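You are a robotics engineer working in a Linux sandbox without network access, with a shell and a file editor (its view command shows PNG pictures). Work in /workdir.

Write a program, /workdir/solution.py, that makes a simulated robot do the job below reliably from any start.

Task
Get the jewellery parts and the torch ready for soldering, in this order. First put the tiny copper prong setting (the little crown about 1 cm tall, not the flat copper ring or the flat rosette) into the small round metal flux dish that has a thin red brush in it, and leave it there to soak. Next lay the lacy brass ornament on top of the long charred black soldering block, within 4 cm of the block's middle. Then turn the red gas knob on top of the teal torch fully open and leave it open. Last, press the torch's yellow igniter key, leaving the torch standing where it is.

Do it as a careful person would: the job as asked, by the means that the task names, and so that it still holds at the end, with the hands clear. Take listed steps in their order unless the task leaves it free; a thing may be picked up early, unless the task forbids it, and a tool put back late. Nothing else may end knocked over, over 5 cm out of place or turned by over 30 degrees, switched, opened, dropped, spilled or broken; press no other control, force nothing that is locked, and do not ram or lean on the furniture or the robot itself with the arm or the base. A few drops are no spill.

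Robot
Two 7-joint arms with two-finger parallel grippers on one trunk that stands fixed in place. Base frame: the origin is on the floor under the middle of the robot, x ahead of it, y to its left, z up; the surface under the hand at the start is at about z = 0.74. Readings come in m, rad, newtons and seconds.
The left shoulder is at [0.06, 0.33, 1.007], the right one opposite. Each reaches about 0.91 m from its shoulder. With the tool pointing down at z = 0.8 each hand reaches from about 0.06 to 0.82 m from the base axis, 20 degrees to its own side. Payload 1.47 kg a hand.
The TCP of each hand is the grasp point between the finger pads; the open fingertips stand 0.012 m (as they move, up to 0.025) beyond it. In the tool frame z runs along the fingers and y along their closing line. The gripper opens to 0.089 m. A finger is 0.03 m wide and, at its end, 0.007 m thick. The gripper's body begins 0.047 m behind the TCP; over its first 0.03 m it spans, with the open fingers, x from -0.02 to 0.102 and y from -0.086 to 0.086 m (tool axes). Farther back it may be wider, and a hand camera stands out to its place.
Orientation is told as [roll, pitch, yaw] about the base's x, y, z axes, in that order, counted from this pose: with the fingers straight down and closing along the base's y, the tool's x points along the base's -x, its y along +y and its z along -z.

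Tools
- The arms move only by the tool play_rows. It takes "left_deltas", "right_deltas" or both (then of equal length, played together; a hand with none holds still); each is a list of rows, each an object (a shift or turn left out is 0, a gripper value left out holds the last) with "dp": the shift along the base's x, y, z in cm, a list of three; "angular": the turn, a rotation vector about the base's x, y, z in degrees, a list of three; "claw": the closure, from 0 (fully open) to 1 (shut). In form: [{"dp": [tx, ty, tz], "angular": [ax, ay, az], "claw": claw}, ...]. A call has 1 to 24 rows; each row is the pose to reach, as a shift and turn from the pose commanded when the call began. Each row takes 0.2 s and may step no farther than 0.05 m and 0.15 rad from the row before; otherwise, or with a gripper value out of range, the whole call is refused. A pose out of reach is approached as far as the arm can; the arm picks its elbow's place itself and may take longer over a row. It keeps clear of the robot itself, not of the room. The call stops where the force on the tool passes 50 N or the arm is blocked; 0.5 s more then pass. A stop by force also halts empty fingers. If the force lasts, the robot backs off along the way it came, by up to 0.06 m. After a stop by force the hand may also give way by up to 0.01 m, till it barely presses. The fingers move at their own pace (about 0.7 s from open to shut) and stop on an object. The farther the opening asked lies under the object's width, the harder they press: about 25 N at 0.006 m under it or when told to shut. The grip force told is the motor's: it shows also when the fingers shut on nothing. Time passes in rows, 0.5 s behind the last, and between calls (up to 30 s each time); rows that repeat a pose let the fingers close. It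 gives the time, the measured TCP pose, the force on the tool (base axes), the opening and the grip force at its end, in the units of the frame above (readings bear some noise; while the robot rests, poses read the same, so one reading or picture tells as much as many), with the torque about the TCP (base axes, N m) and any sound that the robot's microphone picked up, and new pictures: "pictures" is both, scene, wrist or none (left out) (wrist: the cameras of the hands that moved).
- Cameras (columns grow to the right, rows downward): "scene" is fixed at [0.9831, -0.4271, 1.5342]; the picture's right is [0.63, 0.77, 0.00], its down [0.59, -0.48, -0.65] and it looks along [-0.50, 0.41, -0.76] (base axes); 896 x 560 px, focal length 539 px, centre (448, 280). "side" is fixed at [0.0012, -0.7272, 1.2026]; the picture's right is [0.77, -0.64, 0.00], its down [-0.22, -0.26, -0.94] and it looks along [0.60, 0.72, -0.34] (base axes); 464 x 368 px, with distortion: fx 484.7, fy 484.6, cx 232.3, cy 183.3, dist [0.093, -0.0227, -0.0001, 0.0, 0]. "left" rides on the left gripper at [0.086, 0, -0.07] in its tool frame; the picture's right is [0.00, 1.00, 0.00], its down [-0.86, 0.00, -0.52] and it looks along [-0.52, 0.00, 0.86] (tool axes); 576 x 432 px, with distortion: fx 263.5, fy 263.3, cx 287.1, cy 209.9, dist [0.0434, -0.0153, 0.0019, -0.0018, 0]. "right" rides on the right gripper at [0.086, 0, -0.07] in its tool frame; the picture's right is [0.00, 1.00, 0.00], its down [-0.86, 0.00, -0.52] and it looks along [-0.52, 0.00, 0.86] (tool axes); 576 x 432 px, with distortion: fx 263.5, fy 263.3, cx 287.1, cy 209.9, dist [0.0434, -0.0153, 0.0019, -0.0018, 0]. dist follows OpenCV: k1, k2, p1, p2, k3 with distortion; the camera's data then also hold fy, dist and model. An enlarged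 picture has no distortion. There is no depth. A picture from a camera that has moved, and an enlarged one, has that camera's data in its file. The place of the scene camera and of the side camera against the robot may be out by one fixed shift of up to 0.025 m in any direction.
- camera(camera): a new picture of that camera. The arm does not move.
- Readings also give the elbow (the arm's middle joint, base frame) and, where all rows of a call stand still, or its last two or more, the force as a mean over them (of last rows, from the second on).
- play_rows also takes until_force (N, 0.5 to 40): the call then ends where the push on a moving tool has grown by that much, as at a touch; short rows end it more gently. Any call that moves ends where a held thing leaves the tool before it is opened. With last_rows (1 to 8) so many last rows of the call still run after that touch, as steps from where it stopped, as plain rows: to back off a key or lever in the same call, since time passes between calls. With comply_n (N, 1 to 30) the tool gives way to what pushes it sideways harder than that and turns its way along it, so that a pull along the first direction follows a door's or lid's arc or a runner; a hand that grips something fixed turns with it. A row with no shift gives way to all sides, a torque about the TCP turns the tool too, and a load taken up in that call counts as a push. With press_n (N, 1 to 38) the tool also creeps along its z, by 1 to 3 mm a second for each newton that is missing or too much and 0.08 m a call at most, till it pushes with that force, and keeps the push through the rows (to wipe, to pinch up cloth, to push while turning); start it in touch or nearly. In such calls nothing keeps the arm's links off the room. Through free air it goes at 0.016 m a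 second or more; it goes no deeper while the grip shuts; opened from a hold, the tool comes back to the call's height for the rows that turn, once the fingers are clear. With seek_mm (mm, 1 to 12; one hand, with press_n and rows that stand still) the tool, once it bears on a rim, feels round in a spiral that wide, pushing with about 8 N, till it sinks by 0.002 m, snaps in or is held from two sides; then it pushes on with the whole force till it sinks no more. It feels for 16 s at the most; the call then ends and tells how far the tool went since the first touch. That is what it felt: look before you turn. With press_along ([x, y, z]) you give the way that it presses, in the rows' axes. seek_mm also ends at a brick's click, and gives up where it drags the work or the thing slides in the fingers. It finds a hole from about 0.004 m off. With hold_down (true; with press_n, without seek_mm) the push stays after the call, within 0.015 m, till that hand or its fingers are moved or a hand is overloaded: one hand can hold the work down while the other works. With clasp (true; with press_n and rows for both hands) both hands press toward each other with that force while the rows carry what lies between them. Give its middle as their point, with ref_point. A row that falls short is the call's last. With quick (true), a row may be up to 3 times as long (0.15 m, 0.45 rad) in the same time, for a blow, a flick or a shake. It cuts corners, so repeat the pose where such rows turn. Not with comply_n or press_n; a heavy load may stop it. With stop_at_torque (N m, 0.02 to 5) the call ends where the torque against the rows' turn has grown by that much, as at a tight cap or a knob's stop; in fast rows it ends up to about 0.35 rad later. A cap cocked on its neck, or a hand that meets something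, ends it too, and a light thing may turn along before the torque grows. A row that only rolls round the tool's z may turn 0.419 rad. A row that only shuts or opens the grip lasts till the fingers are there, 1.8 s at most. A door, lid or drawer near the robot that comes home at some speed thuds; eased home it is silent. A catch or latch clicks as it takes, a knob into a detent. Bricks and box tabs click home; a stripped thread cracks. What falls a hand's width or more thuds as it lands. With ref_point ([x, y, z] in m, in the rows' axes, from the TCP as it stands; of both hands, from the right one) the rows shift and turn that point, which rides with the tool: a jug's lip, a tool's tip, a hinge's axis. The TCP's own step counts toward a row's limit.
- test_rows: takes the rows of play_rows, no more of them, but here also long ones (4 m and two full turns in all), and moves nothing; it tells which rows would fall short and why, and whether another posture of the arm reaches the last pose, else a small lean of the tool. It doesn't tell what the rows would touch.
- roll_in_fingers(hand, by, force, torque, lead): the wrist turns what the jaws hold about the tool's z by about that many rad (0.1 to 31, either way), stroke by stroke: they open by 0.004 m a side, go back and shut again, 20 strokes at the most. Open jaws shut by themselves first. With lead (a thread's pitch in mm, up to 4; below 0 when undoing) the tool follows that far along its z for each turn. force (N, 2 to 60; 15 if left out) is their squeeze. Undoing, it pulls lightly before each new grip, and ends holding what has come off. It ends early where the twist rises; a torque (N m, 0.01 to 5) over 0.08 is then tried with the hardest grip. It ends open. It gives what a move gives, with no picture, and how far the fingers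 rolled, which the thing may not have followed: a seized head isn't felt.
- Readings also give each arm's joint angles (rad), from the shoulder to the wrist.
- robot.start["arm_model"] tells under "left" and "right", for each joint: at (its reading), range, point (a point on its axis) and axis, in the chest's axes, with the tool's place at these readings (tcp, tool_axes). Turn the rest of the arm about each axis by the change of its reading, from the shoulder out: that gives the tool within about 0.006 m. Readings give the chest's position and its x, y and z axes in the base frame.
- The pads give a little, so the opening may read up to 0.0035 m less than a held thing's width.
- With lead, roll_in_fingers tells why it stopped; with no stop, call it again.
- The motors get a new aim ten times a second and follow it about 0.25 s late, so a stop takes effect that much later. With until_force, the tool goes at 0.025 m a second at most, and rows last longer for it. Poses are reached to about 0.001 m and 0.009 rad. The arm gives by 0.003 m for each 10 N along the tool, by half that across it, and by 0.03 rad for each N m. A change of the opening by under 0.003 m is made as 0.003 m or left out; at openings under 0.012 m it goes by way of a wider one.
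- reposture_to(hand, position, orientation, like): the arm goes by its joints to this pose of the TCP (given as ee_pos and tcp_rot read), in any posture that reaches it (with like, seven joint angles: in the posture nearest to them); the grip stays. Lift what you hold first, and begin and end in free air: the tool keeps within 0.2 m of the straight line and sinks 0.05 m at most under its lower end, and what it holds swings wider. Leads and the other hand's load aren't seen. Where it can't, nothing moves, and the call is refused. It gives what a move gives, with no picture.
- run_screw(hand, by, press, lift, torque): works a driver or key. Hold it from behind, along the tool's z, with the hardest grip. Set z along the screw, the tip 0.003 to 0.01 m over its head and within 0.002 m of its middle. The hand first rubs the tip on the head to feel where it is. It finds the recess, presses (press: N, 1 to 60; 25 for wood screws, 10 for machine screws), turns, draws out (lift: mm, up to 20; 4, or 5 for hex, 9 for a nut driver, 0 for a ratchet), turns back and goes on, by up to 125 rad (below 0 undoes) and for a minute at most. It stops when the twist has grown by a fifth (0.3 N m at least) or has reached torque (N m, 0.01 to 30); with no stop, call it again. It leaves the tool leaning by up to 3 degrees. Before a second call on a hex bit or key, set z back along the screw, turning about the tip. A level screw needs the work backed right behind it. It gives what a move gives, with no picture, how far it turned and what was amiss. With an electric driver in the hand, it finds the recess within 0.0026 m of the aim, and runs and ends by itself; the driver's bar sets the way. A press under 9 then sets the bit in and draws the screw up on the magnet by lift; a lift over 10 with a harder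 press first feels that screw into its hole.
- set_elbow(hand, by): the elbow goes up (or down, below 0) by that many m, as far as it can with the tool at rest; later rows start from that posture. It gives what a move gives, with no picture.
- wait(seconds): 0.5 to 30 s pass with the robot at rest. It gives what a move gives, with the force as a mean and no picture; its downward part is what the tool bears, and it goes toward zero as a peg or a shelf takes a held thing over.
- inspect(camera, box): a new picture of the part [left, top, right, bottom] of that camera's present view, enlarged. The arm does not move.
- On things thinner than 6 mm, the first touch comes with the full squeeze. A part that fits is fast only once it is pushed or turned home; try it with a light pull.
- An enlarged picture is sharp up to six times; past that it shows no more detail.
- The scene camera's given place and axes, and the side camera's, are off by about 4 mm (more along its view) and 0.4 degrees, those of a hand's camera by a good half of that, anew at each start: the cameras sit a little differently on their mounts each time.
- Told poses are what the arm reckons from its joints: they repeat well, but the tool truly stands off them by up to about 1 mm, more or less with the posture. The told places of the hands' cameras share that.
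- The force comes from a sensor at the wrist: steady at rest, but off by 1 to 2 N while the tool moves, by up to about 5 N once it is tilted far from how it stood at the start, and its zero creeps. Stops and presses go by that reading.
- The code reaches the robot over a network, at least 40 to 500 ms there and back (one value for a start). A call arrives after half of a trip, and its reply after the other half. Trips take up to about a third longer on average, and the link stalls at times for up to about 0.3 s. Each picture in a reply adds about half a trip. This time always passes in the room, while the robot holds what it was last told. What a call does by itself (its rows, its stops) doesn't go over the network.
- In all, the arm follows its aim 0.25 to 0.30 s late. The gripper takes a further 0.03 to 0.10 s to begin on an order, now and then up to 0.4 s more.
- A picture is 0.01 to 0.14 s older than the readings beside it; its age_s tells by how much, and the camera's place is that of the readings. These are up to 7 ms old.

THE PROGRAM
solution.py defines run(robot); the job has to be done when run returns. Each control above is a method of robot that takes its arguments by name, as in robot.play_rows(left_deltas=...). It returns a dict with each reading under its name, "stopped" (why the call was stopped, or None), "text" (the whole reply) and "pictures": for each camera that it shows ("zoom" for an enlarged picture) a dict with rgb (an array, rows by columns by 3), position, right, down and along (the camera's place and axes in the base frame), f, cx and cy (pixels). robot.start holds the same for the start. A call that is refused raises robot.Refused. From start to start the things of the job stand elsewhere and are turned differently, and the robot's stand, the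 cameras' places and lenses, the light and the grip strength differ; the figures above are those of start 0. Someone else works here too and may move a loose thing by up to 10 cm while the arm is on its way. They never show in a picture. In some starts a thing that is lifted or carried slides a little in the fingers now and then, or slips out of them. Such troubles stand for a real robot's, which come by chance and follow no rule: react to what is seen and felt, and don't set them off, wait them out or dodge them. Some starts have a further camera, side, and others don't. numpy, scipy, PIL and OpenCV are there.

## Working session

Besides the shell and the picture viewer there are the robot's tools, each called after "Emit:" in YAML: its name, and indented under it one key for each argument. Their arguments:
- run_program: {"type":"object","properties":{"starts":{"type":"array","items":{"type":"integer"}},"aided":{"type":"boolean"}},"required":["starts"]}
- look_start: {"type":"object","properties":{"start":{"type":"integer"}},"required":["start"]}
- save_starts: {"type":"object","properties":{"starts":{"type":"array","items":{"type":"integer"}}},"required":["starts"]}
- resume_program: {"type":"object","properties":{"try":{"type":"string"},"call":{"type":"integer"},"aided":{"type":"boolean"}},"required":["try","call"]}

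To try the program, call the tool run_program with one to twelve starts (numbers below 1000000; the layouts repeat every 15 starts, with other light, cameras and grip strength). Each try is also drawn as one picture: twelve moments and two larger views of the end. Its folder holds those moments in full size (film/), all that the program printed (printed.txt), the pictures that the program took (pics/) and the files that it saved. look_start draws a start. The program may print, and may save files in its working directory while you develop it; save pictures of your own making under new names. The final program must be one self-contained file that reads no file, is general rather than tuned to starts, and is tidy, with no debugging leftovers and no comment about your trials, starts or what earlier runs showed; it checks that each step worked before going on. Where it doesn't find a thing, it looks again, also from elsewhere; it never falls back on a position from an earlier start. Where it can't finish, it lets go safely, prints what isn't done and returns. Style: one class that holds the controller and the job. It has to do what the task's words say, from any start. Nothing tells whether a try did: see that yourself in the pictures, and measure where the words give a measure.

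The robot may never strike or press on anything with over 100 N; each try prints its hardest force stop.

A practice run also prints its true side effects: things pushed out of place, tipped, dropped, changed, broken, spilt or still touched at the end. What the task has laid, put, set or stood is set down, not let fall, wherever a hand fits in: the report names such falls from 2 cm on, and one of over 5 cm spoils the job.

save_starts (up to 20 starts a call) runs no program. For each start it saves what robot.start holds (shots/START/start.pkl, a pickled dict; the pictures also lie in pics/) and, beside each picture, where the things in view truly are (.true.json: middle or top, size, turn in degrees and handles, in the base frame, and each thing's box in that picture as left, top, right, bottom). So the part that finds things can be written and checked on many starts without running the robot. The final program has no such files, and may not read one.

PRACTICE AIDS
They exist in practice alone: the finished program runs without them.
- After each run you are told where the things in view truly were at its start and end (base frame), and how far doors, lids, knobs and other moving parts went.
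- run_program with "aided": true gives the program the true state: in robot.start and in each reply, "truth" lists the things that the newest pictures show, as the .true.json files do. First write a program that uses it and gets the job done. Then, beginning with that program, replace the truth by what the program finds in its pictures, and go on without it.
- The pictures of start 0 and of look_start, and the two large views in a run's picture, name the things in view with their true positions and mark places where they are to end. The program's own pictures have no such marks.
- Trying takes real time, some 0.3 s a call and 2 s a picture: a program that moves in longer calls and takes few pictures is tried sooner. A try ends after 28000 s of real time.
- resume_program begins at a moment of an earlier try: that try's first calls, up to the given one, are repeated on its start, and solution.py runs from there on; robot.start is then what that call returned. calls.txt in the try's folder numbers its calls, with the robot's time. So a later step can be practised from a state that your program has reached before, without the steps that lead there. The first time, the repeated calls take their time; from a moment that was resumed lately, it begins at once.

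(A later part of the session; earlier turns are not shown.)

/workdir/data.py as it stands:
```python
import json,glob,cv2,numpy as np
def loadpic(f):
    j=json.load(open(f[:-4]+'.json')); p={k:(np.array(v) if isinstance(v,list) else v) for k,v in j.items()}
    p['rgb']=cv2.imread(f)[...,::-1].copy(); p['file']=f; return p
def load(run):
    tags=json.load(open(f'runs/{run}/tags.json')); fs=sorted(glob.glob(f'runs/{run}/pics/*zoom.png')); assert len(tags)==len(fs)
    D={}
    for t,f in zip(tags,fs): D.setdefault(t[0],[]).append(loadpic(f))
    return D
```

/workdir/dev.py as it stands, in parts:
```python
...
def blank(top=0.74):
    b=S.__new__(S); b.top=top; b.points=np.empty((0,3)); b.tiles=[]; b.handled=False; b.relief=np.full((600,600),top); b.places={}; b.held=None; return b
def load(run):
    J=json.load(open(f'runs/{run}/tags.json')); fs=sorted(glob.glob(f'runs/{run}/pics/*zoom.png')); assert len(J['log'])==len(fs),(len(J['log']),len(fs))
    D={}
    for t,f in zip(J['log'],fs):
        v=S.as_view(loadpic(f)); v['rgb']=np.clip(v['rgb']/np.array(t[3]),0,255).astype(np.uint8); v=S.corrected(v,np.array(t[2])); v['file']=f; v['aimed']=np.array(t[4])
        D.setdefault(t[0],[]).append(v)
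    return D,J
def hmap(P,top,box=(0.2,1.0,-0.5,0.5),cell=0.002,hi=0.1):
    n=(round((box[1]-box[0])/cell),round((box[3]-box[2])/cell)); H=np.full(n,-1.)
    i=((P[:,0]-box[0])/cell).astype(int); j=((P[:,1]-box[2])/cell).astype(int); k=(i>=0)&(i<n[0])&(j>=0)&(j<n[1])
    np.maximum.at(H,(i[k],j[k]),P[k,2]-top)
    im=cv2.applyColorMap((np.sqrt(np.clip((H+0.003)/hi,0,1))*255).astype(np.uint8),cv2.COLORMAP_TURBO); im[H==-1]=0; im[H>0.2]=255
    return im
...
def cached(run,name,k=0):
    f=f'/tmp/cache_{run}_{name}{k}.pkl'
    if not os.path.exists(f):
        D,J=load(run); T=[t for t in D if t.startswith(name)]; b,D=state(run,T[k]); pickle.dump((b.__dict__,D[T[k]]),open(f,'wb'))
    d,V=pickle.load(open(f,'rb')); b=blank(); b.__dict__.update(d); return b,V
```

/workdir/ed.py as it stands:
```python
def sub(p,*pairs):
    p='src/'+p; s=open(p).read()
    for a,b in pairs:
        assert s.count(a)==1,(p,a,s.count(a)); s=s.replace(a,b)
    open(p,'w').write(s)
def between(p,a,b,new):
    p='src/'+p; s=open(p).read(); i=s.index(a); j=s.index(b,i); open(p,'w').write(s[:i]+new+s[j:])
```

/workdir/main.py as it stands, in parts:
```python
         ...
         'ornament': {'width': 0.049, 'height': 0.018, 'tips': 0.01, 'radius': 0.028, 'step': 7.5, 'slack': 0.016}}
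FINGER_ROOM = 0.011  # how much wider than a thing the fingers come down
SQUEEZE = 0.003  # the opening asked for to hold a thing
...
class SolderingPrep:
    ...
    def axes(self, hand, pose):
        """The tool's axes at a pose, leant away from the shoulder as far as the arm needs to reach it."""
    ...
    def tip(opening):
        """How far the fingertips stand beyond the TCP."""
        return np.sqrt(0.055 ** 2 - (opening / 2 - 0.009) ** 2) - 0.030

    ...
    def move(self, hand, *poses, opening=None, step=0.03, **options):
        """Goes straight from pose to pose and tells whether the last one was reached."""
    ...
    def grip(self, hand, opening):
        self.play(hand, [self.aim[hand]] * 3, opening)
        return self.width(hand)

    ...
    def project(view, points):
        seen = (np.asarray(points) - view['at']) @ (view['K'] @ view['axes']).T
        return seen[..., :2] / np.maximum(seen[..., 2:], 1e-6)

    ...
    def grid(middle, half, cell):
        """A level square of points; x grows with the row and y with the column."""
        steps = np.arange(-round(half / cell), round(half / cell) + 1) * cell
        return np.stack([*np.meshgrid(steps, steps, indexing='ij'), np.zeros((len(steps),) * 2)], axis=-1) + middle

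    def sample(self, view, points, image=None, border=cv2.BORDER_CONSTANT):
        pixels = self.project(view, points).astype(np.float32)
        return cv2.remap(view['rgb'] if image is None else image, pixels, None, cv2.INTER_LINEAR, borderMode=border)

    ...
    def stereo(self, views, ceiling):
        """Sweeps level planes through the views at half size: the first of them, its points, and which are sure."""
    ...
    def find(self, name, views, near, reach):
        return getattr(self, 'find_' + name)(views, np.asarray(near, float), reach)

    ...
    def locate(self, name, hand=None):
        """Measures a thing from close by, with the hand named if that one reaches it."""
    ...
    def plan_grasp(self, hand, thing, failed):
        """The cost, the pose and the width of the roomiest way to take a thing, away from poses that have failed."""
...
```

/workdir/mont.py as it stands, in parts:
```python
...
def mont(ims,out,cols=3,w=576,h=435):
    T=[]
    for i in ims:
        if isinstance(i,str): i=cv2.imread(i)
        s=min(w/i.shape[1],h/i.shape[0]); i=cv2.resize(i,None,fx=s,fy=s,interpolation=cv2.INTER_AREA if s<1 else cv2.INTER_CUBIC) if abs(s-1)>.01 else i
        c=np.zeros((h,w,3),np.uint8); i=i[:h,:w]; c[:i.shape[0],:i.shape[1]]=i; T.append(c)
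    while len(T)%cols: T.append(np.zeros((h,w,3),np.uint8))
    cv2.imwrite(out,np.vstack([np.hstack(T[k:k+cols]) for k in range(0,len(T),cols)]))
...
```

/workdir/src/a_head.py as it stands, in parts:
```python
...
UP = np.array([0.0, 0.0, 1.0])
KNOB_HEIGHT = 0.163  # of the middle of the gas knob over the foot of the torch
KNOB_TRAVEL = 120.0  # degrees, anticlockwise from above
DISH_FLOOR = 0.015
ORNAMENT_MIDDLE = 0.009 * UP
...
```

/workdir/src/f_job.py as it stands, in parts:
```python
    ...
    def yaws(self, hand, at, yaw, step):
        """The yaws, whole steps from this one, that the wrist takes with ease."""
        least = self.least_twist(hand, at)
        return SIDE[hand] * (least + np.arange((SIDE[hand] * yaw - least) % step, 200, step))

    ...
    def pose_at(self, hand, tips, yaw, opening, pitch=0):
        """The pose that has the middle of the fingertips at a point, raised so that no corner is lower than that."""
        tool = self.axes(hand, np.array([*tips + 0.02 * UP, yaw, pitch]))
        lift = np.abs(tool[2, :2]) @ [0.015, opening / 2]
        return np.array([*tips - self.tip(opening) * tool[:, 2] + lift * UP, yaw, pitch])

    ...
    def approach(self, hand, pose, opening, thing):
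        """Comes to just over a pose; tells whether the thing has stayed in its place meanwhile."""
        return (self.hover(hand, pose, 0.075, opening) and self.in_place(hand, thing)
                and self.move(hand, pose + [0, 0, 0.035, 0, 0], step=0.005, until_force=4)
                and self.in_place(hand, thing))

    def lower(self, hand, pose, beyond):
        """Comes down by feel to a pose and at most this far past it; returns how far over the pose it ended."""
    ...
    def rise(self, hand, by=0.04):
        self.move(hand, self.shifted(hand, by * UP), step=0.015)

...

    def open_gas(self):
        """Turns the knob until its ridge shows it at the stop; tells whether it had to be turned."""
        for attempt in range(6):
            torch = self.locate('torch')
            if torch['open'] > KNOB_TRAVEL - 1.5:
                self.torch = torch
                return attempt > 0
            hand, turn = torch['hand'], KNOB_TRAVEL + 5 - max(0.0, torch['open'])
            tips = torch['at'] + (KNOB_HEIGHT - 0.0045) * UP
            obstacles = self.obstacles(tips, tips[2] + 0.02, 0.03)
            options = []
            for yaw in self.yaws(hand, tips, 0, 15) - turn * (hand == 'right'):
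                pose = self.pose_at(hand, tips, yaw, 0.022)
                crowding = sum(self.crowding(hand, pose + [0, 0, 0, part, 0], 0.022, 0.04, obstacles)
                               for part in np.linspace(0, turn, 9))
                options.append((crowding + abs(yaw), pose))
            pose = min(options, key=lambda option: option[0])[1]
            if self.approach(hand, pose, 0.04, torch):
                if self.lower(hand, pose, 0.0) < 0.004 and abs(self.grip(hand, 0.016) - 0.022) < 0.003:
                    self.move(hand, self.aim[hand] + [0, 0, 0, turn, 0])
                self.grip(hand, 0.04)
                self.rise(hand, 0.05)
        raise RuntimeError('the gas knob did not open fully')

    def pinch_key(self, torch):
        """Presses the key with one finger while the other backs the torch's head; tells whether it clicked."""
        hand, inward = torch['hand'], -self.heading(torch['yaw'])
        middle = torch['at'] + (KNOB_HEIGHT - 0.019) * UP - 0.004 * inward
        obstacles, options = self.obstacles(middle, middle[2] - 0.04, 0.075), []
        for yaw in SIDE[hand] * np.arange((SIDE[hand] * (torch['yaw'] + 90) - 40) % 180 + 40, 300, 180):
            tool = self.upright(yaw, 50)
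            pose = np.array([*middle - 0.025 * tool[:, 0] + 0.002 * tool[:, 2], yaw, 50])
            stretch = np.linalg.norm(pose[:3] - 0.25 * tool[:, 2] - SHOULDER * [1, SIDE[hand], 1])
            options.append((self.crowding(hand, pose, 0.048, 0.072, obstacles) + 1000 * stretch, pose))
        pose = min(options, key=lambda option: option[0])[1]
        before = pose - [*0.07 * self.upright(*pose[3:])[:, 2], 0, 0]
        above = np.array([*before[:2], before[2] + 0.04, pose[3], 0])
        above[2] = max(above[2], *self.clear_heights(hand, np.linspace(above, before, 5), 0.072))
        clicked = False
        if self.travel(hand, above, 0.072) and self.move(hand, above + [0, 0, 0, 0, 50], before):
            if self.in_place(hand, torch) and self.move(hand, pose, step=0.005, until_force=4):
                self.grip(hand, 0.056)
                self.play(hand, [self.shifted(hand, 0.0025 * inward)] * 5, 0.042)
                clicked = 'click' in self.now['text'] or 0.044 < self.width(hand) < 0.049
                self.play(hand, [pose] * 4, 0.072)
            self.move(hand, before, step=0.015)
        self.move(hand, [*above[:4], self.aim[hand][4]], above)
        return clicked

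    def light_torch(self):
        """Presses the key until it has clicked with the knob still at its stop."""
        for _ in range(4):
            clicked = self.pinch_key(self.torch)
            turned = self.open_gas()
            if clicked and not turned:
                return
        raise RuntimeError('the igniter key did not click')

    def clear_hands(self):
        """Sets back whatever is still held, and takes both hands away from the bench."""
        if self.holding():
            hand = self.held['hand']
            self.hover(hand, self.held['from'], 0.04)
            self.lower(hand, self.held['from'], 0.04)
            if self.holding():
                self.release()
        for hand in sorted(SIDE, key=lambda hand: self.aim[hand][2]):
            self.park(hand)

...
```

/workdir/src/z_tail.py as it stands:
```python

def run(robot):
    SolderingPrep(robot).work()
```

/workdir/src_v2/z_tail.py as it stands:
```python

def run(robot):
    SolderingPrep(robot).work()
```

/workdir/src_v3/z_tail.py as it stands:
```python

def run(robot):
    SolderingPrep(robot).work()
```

```bash
cd /workdir; cat src/dev_log.py src/dev_knob.py src/dev_drop.py dev.py jl.py
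```

```text
import json,time
class Dev(SolderingPrep):
    tag='survey'; log=[]; n=0; jl=[]; shorts=0
    def say(self,*a): print('%5.0f'%self.now['time'],'c%d'%self.n,*a)
    def snap(self,hand,at,half):
        self.n+=1
        self.log.append([self.tag,hand,self.fix[hand].tolist(),self.white[hand].tolist(),list(map(float,at))]); return super().snap(hand,at,half)
    def scan(self,hand,at,*a,**k):
        self.tag='%s%d'%(self.tag.rstrip('0123456789'),len(self.log)); return super().scan(hand,at,*a,**k)
    def calibrate(self,hand,at):
        self.tag='cal'+hand; super().calibrate(hand,at); self.tag='survey'
    def locate(self,name,hand=None):
        self.tag=name; n=len(self.log); f=super().locate(name,hand)
        self.say('L',name,f['hand'][0],'%.2f'%f['score'],f['at'].round(4),'%.0f'%f.get('yaw',0),*(['TILT %.0f'%np.degrees(np.arccos(abs(f['turn'][2,2]))),f['turn'][:,2].round(2)] if 'turn' in f and f['turn'][2,2]<.9999 else []),*['%s=%.0f'%(k,f[k]) for k in('tilt','open') if f.get(k)],*(['pics %d-%d'%(n,len(self.log))] if len(self.log)-n>4 else [])); return f
    def in_place(self,hand,thing):
        self.tag='hover%s%d'%(thing['name'],len(self.log)); ok=super().in_place(hand,thing)
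        if not ok: self.say('NOT THERE',thing['name'],self.tag)
        return ok
    def plan_grasp(self,hand,thing,failed):
        c,p,w=super().plan_grasp(hand,thing,failed)
        if hand==thing['hand']: self.say('plan',hand[0],round(c),p[3:].round(),'w%.3f'%w)
        return c,p,w
    def lower(self,hand,pose,beyond):
        o=super().lower(hand,pose,beyond); self.say('lower',pose.round(3),'over %.4f'%o,'touch' if self.now['stopped'] else '','F',self.now[hand+'_contact_force'][2]); return o
    def grip(self,hand,opening):
        w=super().grip(hand,opening)
        if abs(w-opening)>0.002: self.say('grip %.3f -> %.4f'%(opening,w))
        return w
    def play(self,hand,poses,*a,**k):
        self.n+=1; ok=super().play(hand,poses,*a,**k)
        self.jl.append([self.n,hand,self.aim[hand].round(3).tolist(),list(self.now[hand+'_joint angles']),list(self.now[hand+'_elbow'])])
        heard=[x for x in self.now['text'].split('\n') if x.startswith('heard')]
        if heard: self.say(heard,'w',self.width(hand))
        if not ok and not ('until_force' in k and self.now['stopped']) and self.shorts<5: self.shorts+=1; self.say('SHORT',hand,np.round(poses[-1],3),self.aim[hand].round(3),self.now['stopped'],np.round(self.now[hand+'_joint angles'],2))
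        return ok
def run(robot):
    np.set_printoptions(suppress=True)
    b=Dev(robot)
    try: b.work()
    finally: json.dump(dict(log=b.log,top=b.top,jl=b.jl),open('tags.json','w'))

def run(robot):
    np.set_printoptions(suppress=True)
    b=SolderingPrep(robot); b.top=.74; b.relief[:]=.74; h='left'
    def truth():
        T={t['name']:t for t in robot.camera(camera='scene')['truth']}
        k=T['torch gas knob']
        return np.array(k['centre']),T['butane torch']['yaw'],[v for v in k.values() if isinstance(v,float)][-1]
    b.park('right'); at,yaw,k=truth()
    sign=1
    for err,dz,strokes in TRIALS:
        y0=10 if sign>0 else 128
        pose=b.pose_at(h,at+np.array([*err,dz])/1000,y0,0.022)
        b.move(h,[*b.aim[h][:2],max(b.aim[h][2],pose[2]+.03),*b.aim[h][3:]],pose+[0,0,.03,0,0],opening=0.034); b.move(h,pose,step=0.008)
        for s in range(strokes):
            w=b.grip(h,0.016)
            b.move(h,b.aim[h]+[0,0,0,sign*112/strokes,0])
            b.grip(h,0.034)
        fz=b.now[h+'_contact_force'][2]; b.rise(h,0.035)
        a2,y2,k=truth(); print(sign,err,dz,strokes,'w',w,'torch',round(y2-yaw,1),((a2-at)*1000).round()[:2],k)
        at,yaw=a2,y2; sign=-sign
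TRIALS=[((0,0),-1.5,1),((0,0),-1.5,1),((1,0),-1.5,1),((0,1),-1.5,1),((-1,0),-1.5,1),((0,-1),-1.5,1),((2,0),-1.5,1),((0,2),-1.5,1),((-2,0),-1.5,1),((0,-2),-1.5,1),
 ((0,0),-4,1),((0,0),-5,1),((0,0),-6,1),((0,0),1,1),((2,0),-1.5,4),((0,2),-1.5,4),((-2,0),-1.5,4),((0,-2),-1.5,4),((2,0),2,1),((0,2),2,1)]

class Drop(Dev):
    def move(self,hand,*poses,**k):
        if self.held and len(poses)>5 and self.drops.get(self.held['name'],0)>0:
            self.drops[self.held['name']]-=1
            n=int(len(poses)*self.rng.uniform(*self.span)); n=min(max(n,1),len(poses)-3)
            P=np.array(poses,float); P[1:,2]+=self.rng.uniform(0,0.02)
            super().move(hand,*P[:n]); w=self.width(hand)
            if w>0.006:
                super().move(hand,*P[n:n+2],opening=w+0.012); self.say('DROP',self.held['name'],(self.aim[hand][:3]-[0,0,self.top]).round(3))
                self.play(hand,[self.shifted(hand,0.02*UP)]*3,SQUEEZE)
            return False
        return super().move(hand,*poses,**k)
    def work(self):
        self.survey(); self.handled=True
        try:
            for name,step in(('setting',self.soak_setting),('ornament',self.lay_ornament)):
                if name in self.drops: step()
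            self.say('DONE')
        except RuntimeError as e: self.say('FAILED',e)
        self.clear_hands()
def run(robot):
    np.set_printoptions(suppress=True)
    b=Drop(robot); b.rng=np.random.default_rng(); b.drops=DROPS; b.span=SPAN
    try: b.work()
    finally: json.dump(dict(log=b.log,top=b.top,jl=b.jl),open('tags.json','w'))
import json,glob,cv2,numpy as np,importlib,sys,os,pickle,time
from data import loadpic
from mont import mont
def build():
    src=''.join(open(f).read() for f in sorted(glob.glob('src/[a-f]_*.py'))+['src/z_tail.py']); open('main.py','w').write(src); return src
build()
import main
S=main.SolderingPrep
def blank(top=0.74):
    b=S.__new__(S); b.top=top; b.points=np.empty((0,3)); b.tiles=[]; b.handled=False; b.relief=np.full((600,600),top); b.places={}; b.held=None; return b
def load(run):
    J=json.load(open(f'runs/{run}/tags.json')); fs=sorted(glob.glob(f'runs/{run}/pics/*zoom.png')); assert len(J['log'])==len(fs),(len(J['log']),len(fs))
    D={}
    for t,f in zip(J['log'],fs):
        v=S.as_view(loadpic(f)); v['rgb']=np.clip(v['rgb']/np.array(t[3]),0,255).astype(np.uint8); v=S.corrected(v,np.array(t[2])); v['file']=f; v['aimed']=np.array(t[4])
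        D.setdefault(t[0],[]).append(v)
    return D,J
def hmap(P,top,box=(0.2,1.0,-0.5,0.5),cell=0.002,hi=0.1):
    n=(round((box[1]-box[0])/cell),round((box[3]-box[2])/cell)); H=np.full(n,-1.)
    i=((P[:,0]-box[0])/cell).astype(int); j=((P[:,1]-box[2])/cell).astype(int); k=(i>=0)&(i<n[0])&(j>=0)&(j<n[1])
    np.maximum.at(H,(i[k],j[k]),P[k,2]-top)
    im=cv2.applyColorMap((np.sqrt(np.clip((H+0.003)/hi,0,1))*255).astype(np.uint8),cv2.COLORMAP_TURBO); im[H==-1]=0; im[H>0.2]=255
    return im
RUNS=['009_start16']+['010_start%d'%s for s in(19,21,22,23,25,29)]
from tab import truth as _t
def tru(run,name):
    s=int(run.split('start')[1])%15; return _t(s).get(name) or _t(s+15)[name]
def surveyed(run):
    D,J=load(run); b=blank()
    for t in D:
        if t.startswith('survey'):
            b.update_map(D[t],min(.74+(0.42 if t=='survey0' else 0.2),D[t][0]['at'][2]-.1))
            if t!='survey0': b.tiles.append(D[t])
    b.top=J['top']; return b,D
def state(run,upto):
    """map as it stood after the scan tagged upto"""
    D,J=load(run); b=blank(); b.top=J['top']
    for t in D:
        if len(D[t])==4:
            b.update_map(D[t],min(b.top+(0.42 if t=='survey0' else 0.2),D[t][0]['at'][2]-.1))
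            if not t.startswith('survey'): b.places={'x':0}
        if t==upto: break
    return b,D
def cached(run,name,k=0):
    f=f'/tmp/cache_{run}_{name}{k}.pkl'
    if not os.path.exists(f):
        D,J=load(run); T=[t for t in D if t.startswith(name)]; b,D=state(run,T[k]); pickle.dump((b.__dict__,D[T[k]]),open(f,'wb'))
    d,V=pickle.load(open(f,'rb')); b=blank(); b.__dict__.update(d); return b,V
import json,sys,numpy as np
np.set_printoptions(suppress=True,linewidth=170)
J=json.load(open(f'runs/{sys.argv[1]}/tags.json'))['jl']
for hand in sys.argv[2:]:
    last=None
    for n,h,aim,q,e in J:
        if h!=hand: continue
        if last is None or np.abs(np.subtract(q,last)).max()>0.45:
            s=1 if h=='left' else -1
            print(h[0],n,' '.join('%.2f'%v for v in aim[:3]),'%.0f %.0f'%tuple(aim[3:]),'az %.2f |'%np.arctan2(aim[1]-s*.33,aim[0]-.06),' '.join('%.2f'%v for v in q),'| e',' '.join('%.2f'%v for v in np.subtract(e,[.06,s*.33,1.007]))); last=q
```

```bash
cd /workdir; cat > /tmp/e.py <<'EOF'
from ed import *
between('f_job.py','    def open_gas(self):','    def pinch_key(','''    def turn_knob(self, torch, turn):
        """Turns the knob by so many degrees and tells whether it did."""
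        hand, tips, options = torch['hand'], torch['at'] + (KNOB_HEIGHT - 0.0045) * UP, []
        obstacles = self.obstacles(tips, tips[2] + 0.02, 0.03)
        for yaw in self.yaws(hand, tips, 0, 15) - turn * (hand == 'right'):
            pose = self.pose_at(hand, tips, yaw, KNOB_WIDTH)
            crowding = sum(self.crowding(hand, pose + [0, 0, 0, part, 0], KNOB_WIDTH, 0.04, obstacles)
                           for part in np.linspace(0, turn, 9))
            options.append((crowding + abs(yaw), pose))
        pose, strokes = min(options, key=lambda option: option[0])[1], int(turn // 32) + 1
        if not self.approach(hand, pose, 0.04, torch):
            return False
        fine = self.lower(hand, pose, 0.0) < 0.004
        # The torch stands loose; short strokes, each with a new grip, drag it along least.
        for _ in range(strokes):
            if fine:
                fine = (abs(self.grip(hand, KNOB_WIDTH - 0.006) - KNOB_WIDTH) < 0.003
                        and self.move(hand, self.aim[hand] + [0, 0, 0, turn / strokes, 0]))
                self.grip(hand, KNOB_WIDTH + 0.012)
        self.rise(hand, 0.05)
        return fine

    def open_gas(self):
        """Turns the knob until its ridge shows it at the stop."""
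        allowed = 1.0
        for _ in range(6):
            self.torch = self.locate('torch')
            lacking = KNOB_TRAVEL - max(0.0, self.torch['open'])
            if lacking < allowed:
                return
            # A short turn with some to spare is sure to meet the stop, so a rougher reading will do after it.
            if self.turn_knob(self.torch, lacking + 4) and lacking < 20:
                allowed = KNOB_DOUBT
        raise RuntimeError('the gas knob did not open fully')

''')
between('f_job.py','    def light_torch(self):','    def clear_hands(','''    def light_torch(self):
        """Presses the key until it has clicked with the knob still at its stop."""
        for _ in range(4):
            clicked, self.torch = self.pinch_key(self.torch), self.locate('torch')
            if self.torch['open'] < KNOB_TRAVEL - KNOB_DOUBT:
                self.open_gas()
            elif clicked:
                return
        raise RuntimeError('the igniter key did not click')

''')
sub('a_head.py',("KNOB_TRAVEL = 120.0  # degrees, anticlockwise from above\n","KNOB_WIDTH = 0.022\nKNOB_TRAVEL = 120.0  # degrees, anticlockwise from above\nKNOB_DOUBT = 4.5  # degrees by which a picture may misjudge the knob's angle\n"))
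EOF
python3 /tmp/e.py; ./mk.sh; grep -h "L torch" runs/01[2-6]*/printed.txt | awk '{print $NF}' | sort | uniq -c | sort -k2 | tr '\n' ' '; echo; cat runs/016_start45/printed.txt | head -60
```

```text
      2 open=0      11 open=1       1 open=100       1 open=109       1 open=115       2 open=116       4 open=118       3 open=119      12 open=120      25 open=121       1 open=122       8 open=2 
  114 c68 L setting r 0.77 [ 0.3638 -0.106   0.7402] 6
  123 c76 L dish r 0.99 [0.391  0.063  0.7362] 0
  123 c76 plan r 508 [-84.   0.] w0.011
  136 c83 lower [  0.363  -0.097   0.768 -84.      0.   ] over 0.0072 touch F 1.6
  150 c95 L setting r 0.79 [ 0.3638 -0.106   0.7402] 4
  158 c103 L dish r 0.99 [0.391  0.0635 0.7362] 0
  158 c103 plan r 473 [4. 0.] w0.011
  170 c110 lower [ 0.358 -0.106  0.768  4.     0.   ] over 0.0075 touch F 0.6
  182 c122 L setting r 0.79 [ 0.3641 -0.106   0.7382] 4
  190 c130 L dish r 0.99 [0.3905 0.0635 0.7382] 0
  190 c130 plan r 795 [-86.  20.] w0.011
  204 c137 lower [  0.364  -0.106   0.769 -86.     20.   ] over 0.0090 touch F 0.9
  215 c146 L setting r 0.77 [ 0.3636 -0.106   0.7402] 6
  223 c154 L dish r 0.98 [0.3905 0.063  0.7382] 0
  223 c154 plan r 567 [  6. -15.] w0.011
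  234 c160 lower [  0.36   -0.106   0.771   6.    -15.   ] over 0.0037 touch F 1.4
  246 c172 L setting r 0.77 [ 0.3636 -0.106   0.7402] 4
  255 c180 L dish r 0.98 [0.391  0.0635 0.7362] 0
  255 c180 plan r 626 [-86. -15.] w0.011
  267 c186 lower [  0.364  -0.109   0.771 -86.    -15.   ] over 0.0043 touch F 1.0
  280 c198 L setting r 0.78 [ 0.3636 -0.106   0.7402] 6
  288 c206 L dish r 0.98 [0.3905 0.0635 0.7362] 0
  288 c206 plan r 1169 [ 6. 35.] w0.011
  300 c213 lower [ 0.369 -0.105  0.772  6.    35.   ] over 0.0073 touch F 0.4
  311 c225 L setting r 0.78 [ 0.3642 -0.106   0.7382] 4
  321 c233 L dish r 0.98 [0.391  0.0635 0.7362] 0
  321 c233 plan r 924 [-86. -30.] w0.011
  333 c238 lower [  0.364  -0.1     0.77  -86.    -30.   ] over 0.0029 touch F -0.1
  336 c240 grip 0.003 -> 0.0112
  346 c244 lower [  0.375   0.058   0.79   -0.    -30.   ] over 0.0003 touch F 0.3
  364 c257 L setting l 0.79 [0.3787 0.0567 0.7562] 0
  371 c265 L dish l 0.99 [0.3875 0.063  0.7402] 0
  388 c275 L ornament r 0.95 [ 0.7565 -0.253   0.7362] -102
  403 c285 L block l 0.81 [0.4871 0.2195 0.7734] -81
  403 c285 plan r 972 [-57. -15.] w0.049
  419 c293 lower [  0.757  -0.253   0.772 -57.083 -15.   ] over -0.0001  F 0.0
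  421 c294 grip 0.003 -> 0.0493
  429 c297 SHORT right [  0.486   0.225   0.849 -37.5   -15.   ] [  0.509   0.065   0.868 -41.23  -15.   ] None [ 3.06 -1.32 -1.53  1.55 -1.53  1.78 -0.96]
  430 c298 SHORT right [ 0.459  0.221  1.054  0.    -7.679] [  0.508   0.066   0.868 -41.23  -15.   ] None [ 3.06 -1.3  -1.55  1.55 -1.51  1.75 -0.97]
  431 c300 SHORT right [ 0.474  0.266  1.054  0.    -7.679] [  0.508   0.067   0.868 -41.23  -15.   ] None [ 3.06 -1.28 -1.57  1.56 -1.49  1.73 -0.97]
  433 c302 SHORT right [ 0.416  0.221  1.054  0.    -7.679] [  0.508   0.068   0.868 -41.23  -15.   ] None [ 3.06 -1.3  -1.55  1.56 -1.51  1.74 -0.98]
  434 c304 SHORT right [ 0.474  0.176  1.054  0.    -7.679] [  0.507   0.07    0.869 -41.23  -15.   ] None [ 3.06 -1.3  -1.55  1.55 -1.51  1.74 -0.98]
  434 c305 L block r 0.72 [0.487  0.2194 0.7732] 99
  435 c306 SHORT right [  0.486   0.225   0.849 -37.5   -15.   ] [  0.508   0.069   0.863 -41.23  -15.   ] None [ 3.06 -1.3  -1.56  1.56 -1.51  1.73 -0.97]
  436 c307 SHORT right [ 0.459  0.22   1.054  0.    -7.668] [  0.508   0.07    0.863 -41.23  -15.   ] None [ 3.07 -1.3  -1.56  1.55 -1.51  1.73 -0.97]
  437 c309 SHORT right [ 0.474  0.265  1.054  0.    -7.668] [  0.508   0.07    0.863 -41.23  -15.   ] None [ 3.06 -1.3  -1.55  1.56 -1.52  1.72 -0.98]
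  439 c311 SHORT right [ 0.416  0.22   1.054  0.    -7.668] [  0.508   0.07    0.864 -41.23  -15.   ] None [ 3.06 -1.3  -1.55  1.56 -1.51  1.72 -0.98]
  440 c313 SHORT right [ 0.474  0.175  1.054  0.    -7.668] [  0.507   0.07    0.864 -41.23  -15.   ] None [ 3.06 -1.27 -1.58  1.56 -1.48  1.7  -0.98]
  441 c315 SHORT right [0.493 0.22  1.075 0.    0.   ] [  0.508   0.071   0.864 -41.23  -15.   ] None [ 3.06 -1.25 -1.6   1.56 -1.47  1.68 -0.99]
  442 c317 SHORT right [0.508 0.268 1.075 0.    0.   ] [  0.508   0.071   0.864 -41.23  -15.   ] None [ 3.06 -1.25 -1.6   1.56 -1.47  1.68 -0.99]
  444 c319 SHORT right [0.447 0.22  1.075 0.    0.   ] [  0.508   0.072   0.864 -41.23  -15.   ] None [ 3.06 -1.27 -1.58  1.56 -1.48  1.69 -0.99]
  445 c321 SHORT right [0.508 0.173 1.075 0.    0.   ] [  0.508   0.072   0.864 -41.23  -15.   ] None [ 3.06 -1.27 -1.58  1.56 -1.48  1.69 -0.99]
  446 c323 SHORT right [ 0.459  0.224  1.054  0.    -7.901] [  0.508   0.073   0.864 -41.23  -15.   ] None [ 3.07 -1.31 -1.54  1.55 -1.52  1.73 -0.99]
  448 c325 SHORT right [ 0.473  0.269  1.054  0.    -7.901] [  0.51    0.073   0.864 -41.23  -15.   ] None [ 3.06 -1.31 -1.54  1.55 -1.52  1.72 -1.  ]
  449 c327 SHORT right [ 0.415  0.224  1.054  0.    -7.901] [  0.509   0.073   0.865 -41.23  -15.   ] None [ 3.06 -1.3  -1.56  1.56 -1.51  1.71 -1.  ]
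  450 c329 SHORT right [ 0.473  0.179  1.054  0.    -7.901] [  0.509   0.073   0.865 -41.23  -15.   ] None [ 3.06 -1.27 -1.58  1.56 -1.48  1.68 -1.  ]
  451 c331 SHORT right [   0.487    0.214    1.075 -100.       0.   ] [  0.509   0.073   0.865 -41.23  -15.   ] None [ 3.06 -1.27 -1.58  1.56 -1.48  1.68 -1.  ]
  453 c333 SHORT right [   0.531    0.19     1.075 -100.       0.   ] [  0.509   0.073   0.865 -41.23  -15.   ] None [ 3.06 -1.27 -1.58  1.56 -1.48  1.68 -1.  ]
  454 c335 SHORT right [   0.495    0.259    1.075 -100.       0.   ] [  0.509   0.073   0.865 -41.23  -15.   ] None [ 3.06 -1.27 -1.58  1.56 -1.48  1.68 -1.  ]
  455 c337 SHORT right [   0.438    0.207    1.075 -100.       0.   ] [  0.509   0.073   0.865 -41.23  -15.   ] None [ 3.06 -1.27 -1.58  1.56 -1.48  1.68 -1.  ]
```

```bash
cd /workdir; cat runs/017_start50/printed.txt | head -20; python3 - <<'EOF'
import json
J=json.load(open('runs/017_start50/tags.json'))
print([ (i,t[0]) for i,t in enumerate(J['log'])][24:50])
EOF
ls runs/017_start50; ls runs/017_start50/film
```

```text
  106 c68 L setting r 0.77 [ 0.49   -0.0847  0.7392] 52
  114 c76 L dish r 0.98 [0.3415 0.064  0.7372] 0
  114 c76 plan r 151 [-38.   0.] w0.011
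  125 c82 lower [  0.49   -0.085   0.767 -38.      0.   ] over -0.0003 touch F 0.0
  127 c84 grip 0.003 -> 0.0112
  137 c89 lower [   0.337    0.063    0.783 -120.       0.   ] over 0.0030 touch F -0.1
  155 c102 L setting l 0.79 [0.3365 0.0639 0.7512] 62
  161 c110 L dish l 0.99 [0.339  0.0645 0.7352] 0
  177 c120 L ornament r 0.95 [ 0.7065 -0.253   0.7372] -103
  192 c130 L block l 0.82 [0.4383 0.2172 0.7703] -81
  192 c130 plan r 788 [-58. -15.] w0.049
  209 c138 lower [  0.707  -0.253   0.773 -57.525 -15.   ] over 0.0003  F -0.2
  211 c139 grip 0.003 -> 0.0491
  218 c142 SHORT right [  0.438   0.223   0.847 -37.5   -15.   ] [  0.463   0.076   0.853 -42.212 -15.   ] None [ 3.06 -1.23 -1.61  1.67 -1.43  1.68 -0.84]
  219 c143 SHORT right [ 0.422  0.218  1.052  0.    -5.221] [  0.464   0.076   0.853 -42.212 -15.   ] None [ 3.06 -1.23 -1.61  1.67 -1.43  1.67 -0.84]
  220 c145 SHORT right [ 0.437  0.263  1.052  0.    -5.221] [  0.463   0.077   0.854 -42.212 -15.   ] None [ 3.06 -1.26 -1.58  1.67 -1.45  1.7  -0.85]
  221 c147 SHORT right [ 0.379  0.218  1.052  0.    -5.221] [  0.459   0.082   0.853 -42.212 -15.   ] None [ 3.06 -1.28 -1.56  1.68 -1.48  1.7  -0.87]
  222 c149 SHORT right [ 0.437  0.173  1.052  0.    -5.221] [  0.459   0.082   0.853 -42.212 -15.   ] None [ 3.06 -1.28 -1.56  1.68 -1.48  1.7  -0.87]
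  222 c150 L block r 0.78 [0.4389 0.2178 0.7705] 99
  228 c159 L block r 0.78 [0.4388 0.2182 0.7706] -81
[(24, 'survey22'), (25, 'survey22'), (26, 'setting26'), (27, 'setting26'), (28, 'setting26'), (29, 'setting26'), (30, 'dish30'), (31, 'dish30'), (32, 'dish30'), (33, 'dish30'), (34, 'hoversetting34'), (35, 'hoversetting35'), (36, 'hoverdish36'), (37, 'setting37'), (38, 'setting37'), (39, 'setting37'), (40, 'setting37'), (41, 'dish41'), (42, 'dish41'), (43, 'dish41'), (44, 'dish41'), (45, 'ornament45'), (46, 'ornament45'), (47, 'ornament45'), (48, 'ornament45'), (49, 'block49')]
calls.txt
film
film.png
pics
printed.txt
solution.py
tags.json
00_0s.png
01_18s.png
02_29s.png
03_50s.png
04_67s.png
05_111s.png
06_132s.png
07_150s.png
08_177s.png
09_209s.png
10_232s.png
11_262s.png
```

```bash
cd /workdir; cat mont.py; python3 - <<'EOF'
from dev import *
D,J=load('017_start50'); b=blank()
ims=[]
for t,k in(('setting26',0),('hoversetting34',0),('hoversetting35',0)):
    ims.append(D[t][k]['rgb'])
at=np.array([.49,-.085,.742])
for t in D:
    if t.startswith(('block','ornament')):
        v=D[t][0]; p=b.project(v,at)
        if 0<p[0]<576 and 0<p[1]<432: print(t,p)
D2,J2=load('016_start45')
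T=[t for t in D2 if t.startswith(('setting','hoversetting'))]; print(T)
for t in T[:3]: ims.append(D2[t][0]['rgb'])
ims=[cv2.resize(i,(576,432)) for i in ims]
cv2.imwrite('v/a.png',np.vstack([np.hstack(ims[:3]),np.hstack(ims[3:6])])[...,::-1])
EOF
```

```text
import sys,cv2,numpy as np
def mont(ims,out,cols=3,w=576,h=435):
    T=[]
    for i in ims:
        if isinstance(i,str): i=cv2.imread(i)
        s=min(w/i.shape[1],h/i.shape[0]); i=cv2.resize(i,None,fx=s,fy=s,interpolation=cv2.INTER_AREA if s<1 else cv2.INTER_CUBIC) if abs(s-1)>.01 else i
        c=np.zeros((h,w,3),np.uint8); i=i[:h,:w]; c[:i.shape[0],:i.shape[1]]=i; T.append(c)
    while len(T)%cols: T.append(np.zeros((h,w,3),np.uint8))
    cv2.imwrite(out,np.vstack([np.hstack(T[k:k+cols]) for k in range(0,len(T),cols)]))
if __name__=='__main__':
    mont(sys.argv[3:],sys.argv[1],int(sys.argv[2]))
block55 [182.14636272 257.55570492]
block59 [176.82547705 260.87788613]
block63 [175.89370426 260.46427851]
block67 [176.25989671 261.49994428]
['setting26', 'hoversetting34', 'hoversetting35', 'setting36', 'hoversetting44', 'hoversetting45', 'setting46', 'hoversetting54', 'hoversetting55', 'setting56', 'hoversetting64', 'hoversetting65', 'setting66', 'hoversetting74', 'hoversetting75', 'setting76', 'hoversetting84', 'hoversetting85', 'setting86', 'hoversetting94', 'setting95']
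```

View /workdir/v/a.png

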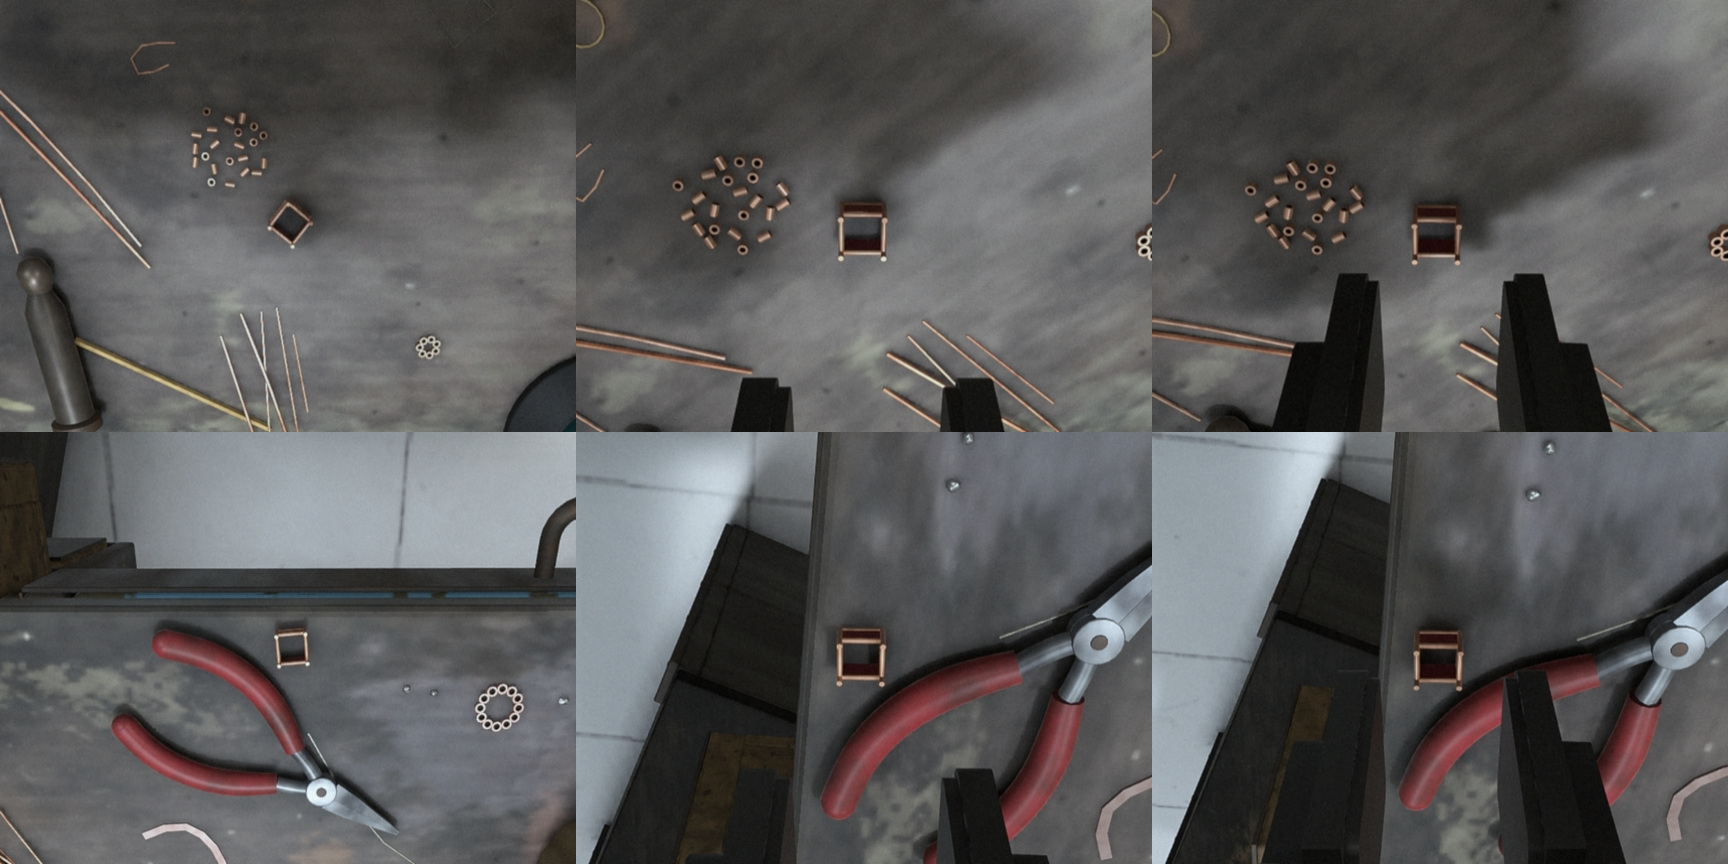

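```bash
cd /workdir; grep -l . runs/*/printed.txt | while read f; do s=$(echo $f | sed 's/.*start\([0-9]*\).*/\1/'); if [ $((s%15)) = 0 ] || [ $((s%15)) = 5 ]; then echo $f; grep -m4 -E "L setting|plan|lower" $f | cut -c1-110; fi; done 2>/dev/null | tail -40
cat > t15.py <<'EOF'
from dev import *
import main,itertools
def show(run,k=0,hand='right'):
    b,V=cached(run,'setting',k)
    f=b.find('setting',V,V[0]['aimed'],0.04)[0]; f=dict(f,name='setting',hand=hand)
    c,p,w=b.plan_grasp(hand,f,[])
    print(run,round(c),p.round(4),w)
    cell=0.0002; plane=b.grid(f['at']+[0,0,.003],0.045,cell); im=b.sample(V[0],plane).copy()
    px=lambda q:(int(round((q[1]-plane[0,0,1])/cell)),int(round((q[0]-plane[0,0,0])/cell)))
    P=b.points[(np.abs(b.points-f['at'])[:,:2].max(axis=1)<.045)]
    H=hmap(P,f['at'][2],(plane[0,0,0],plane[-1,-1,0],plane[0,0,1],plane[-1,-1,1]),0.001,0.02); H=cv2.resize(H,im.shape[:2],interpolation=cv2.INTER_NEAREST)
    for q in f['avoid']: cv2.circle(im,px(q),1,(0,255,255),-1)
    T=b.axes(hand,p); room=getattr(main,'FINGER_ROOM'); 
    for s in(-1,1):
        C=[p[:3]+T@[x,s*y,b.tip(w)] for x,y in((-.015,w/2),(.015,w/2),(.015,(w+room)/2+.007),(-.015,(w+room)/2+.007))]
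        for I in(im,H): cv2.polylines(I,[np.array([px(q) for q in C])],True,(255,255,255),1)
    return im[...,::-1],H
if __name__=='__main__':
    np.set_printoptions(suppress=True)
    ims=[]
    for r in sys.argv[1:]: ims+=show(r)
    mont(ims,'v/a.png',4,451,451)
EOF
python3 t15.py 017_start50 016_start50 016_start45 013_start35
```

```text
runs/002_start0/printed.txt
runs/007_start5/printed.txt
runs/011_start0/printed.txt
  133 c76 L setting r 0.78 [ 0.3618 -0.104   0.7417] 6
  146 c80 lower [  0.361  -0.095   0.769 -84.      0.   ] over -0.0039 touch F -0.4
  160 c88 lower [  0.389   0.065   0.778 -80.576   0.   ] over 0.0060 touch F 3.0
  187 c109 L setting l 0.72 [0.3922 0.0554 0.7537] 10
runs/013_start35/printed.txt
  142 c76 L setting r 0.75 [ 0.4889 -0.085   0.7367] 52
  158 c82 lower [   0.489   -0.085    0.764 -128.       0.   ] over 0.0013 touch F 0.2
  175 c90 lower [   0.338    0.058    0.781 -120.       0.   ] over 0.0037 touch F 0.6
  206 c111 L setting l 0.77 [0.3383 0.0597 0.7527] 60
runs/016_start45/printed.txt
  114 c68 L setting r 0.77 [ 0.3638 -0.106   0.7402] 6
  123 c76 plan r 508 [-84.   0.] w0.011
  136 c83 lower [  0.363  -0.097   0.768 -84.      0.   ] over 0.0072 touch F 1.6
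  150 c95 L setting r 0.79 [ 0.3638 -0.106   0.7402] 4
runs/016_start50/printed.txt
  106 c68 L setting r 0.79 [ 0.4895 -0.085   0.7387] 52
  114 c76 plan r 426 [-128.    0.] w0.011
  128 c82 lower [   0.491   -0.083    0.766 -128.       0.   ] over -0.0005 touch F 0.1
  140 c89 lower [   0.337    0.062    0.783 -120.       0.   ] over 0.0019 touch F 0.2
runs/017_start50/printed.txt
  106 c68 L setting r 0.77 [ 0.49   -0.0847  0.7392] 52
  114 c76 plan r 151 [-38.   0.] w0.011
  125 c82 lower [  0.49   -0.085   0.767 -38.      0.   ] over -0.0003 touch F 0.0
  137 c89 lower [   0.337    0.063    0.783 -120.       0.   ] over 0.0030 touch F -0.1
017_start50 151 [  0.49    -0.0847   0.7666 -38.       0.    ] 0.011
016_start50 426 [   0.4913   -0.0826    0.7661 -128.        0.    ] 0.011
016_start45 508 [  0.3629  -0.097    0.7676 -84.       0.    ] 0.011
013_start35 62 [   0.4889   -0.085     0.7641 -128.        0.    ] 0.011
```

View /workdir/v/a.png

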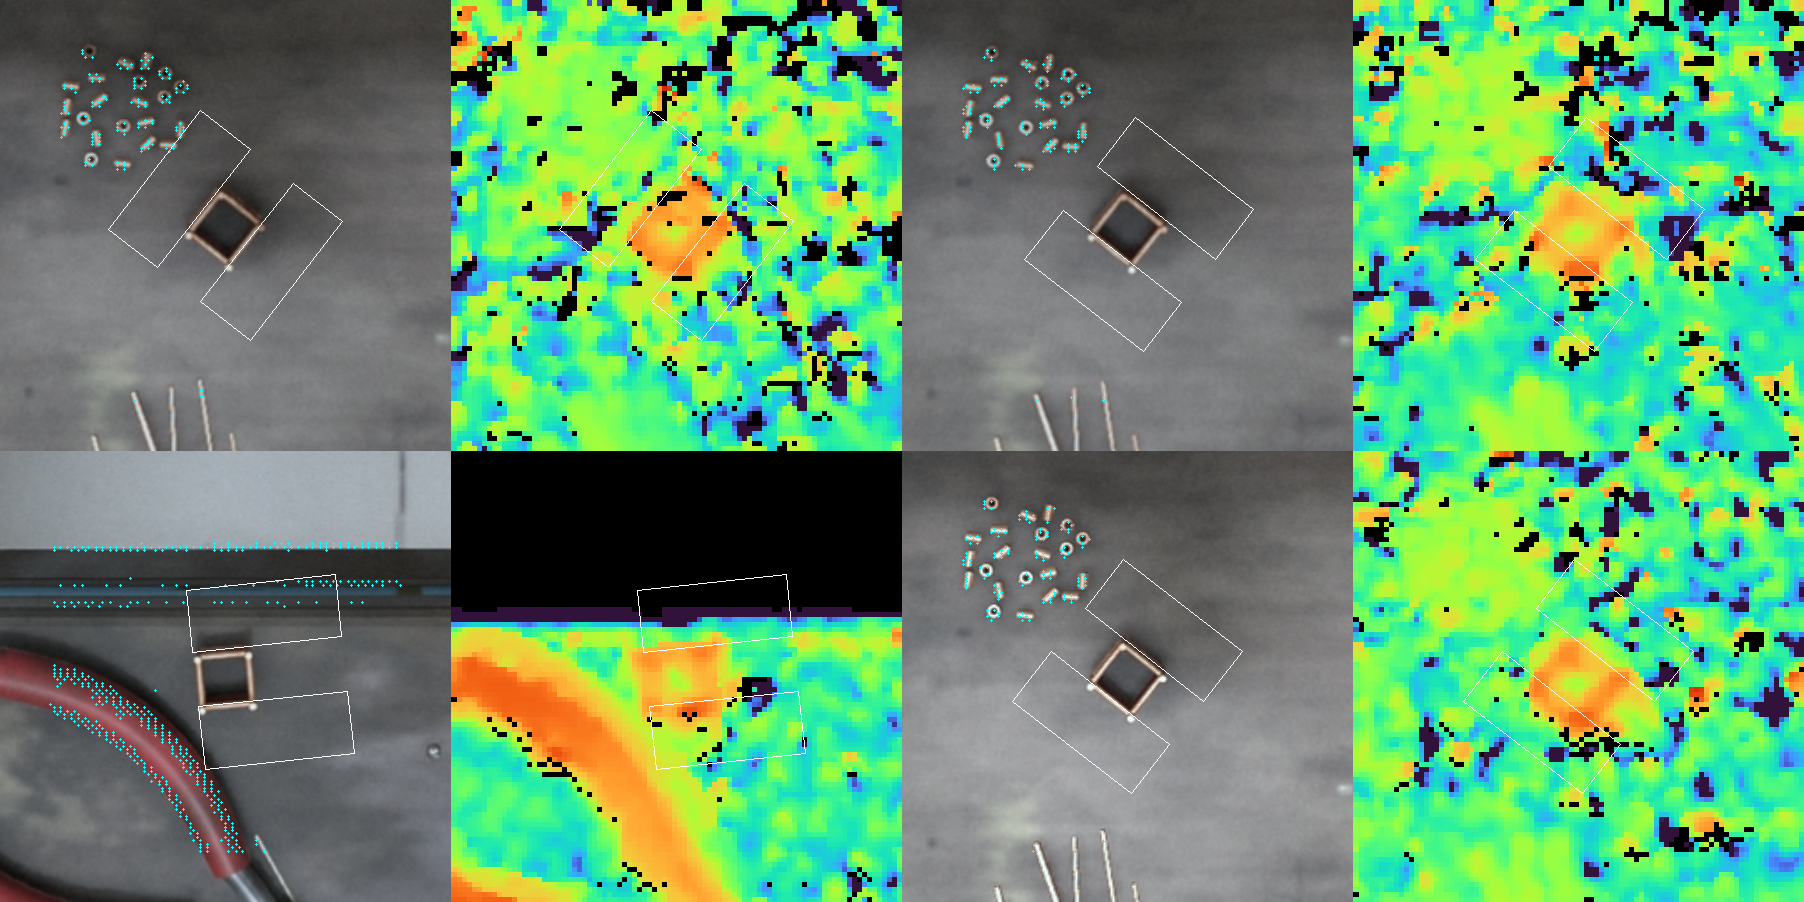

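```bash
cd /workdir; cat > t8.py <<'EOF'
from dev import *
ims=[]
for run in ('016_start50','016_start45','016_start46','016_start48'):
    D,J=load(run); b=blank(); b.top=J['top']
    V=D[[t for t in D if t.startswith('setting')][0]]
    first,P,sure=b.stereo(V,min(b.top+.2,V[0]['at'][2]-.1))
    L=np.log(first['rgb'].astype(np.float32)+12)
    d=cv2.GaussianBlur(np.dstack([L.mean(axis=2),.75*(L[...,0]-L[...,2])]),(0,0),.6); d-=cv2.GaussianBlur(d,(0,0),3)
    E=np.sqrt(cv2.GaussianBlur((d**2).sum(axis=2),(0,0),3))
    g=np.median(P[...,2][sure&(abs(P[...,2]-b.top)<.01)])
    hi=sure&(P[...,2]>g+.005)
    im=first['rgb'][...,::-1].copy()
    im[hi&(E<.02)]=(255,0,0); im[hi&(E>=.02)&(E<.03)]=(255,255,0); im[hi&(E>=.03)&(E<.045)]=(0,255,255); im[hi&(E>=.045)]=(0,0,255)
    ims+=[first['rgb'][...,::-1],im]
    print(run,np.percentile(E,[10,50,75,90]).round(3))
mont(ims,'v/a.png',4,432,324)
EOF
python3 t8.py
```

```text
016_start50 [0.014 0.023 0.046 0.131]
016_start45 [0.005 0.041 0.112 0.177]
016_start46 [0.012 0.021 0.059 0.135]
016_start48 [0.012 0.021 0.049 0.113]
```

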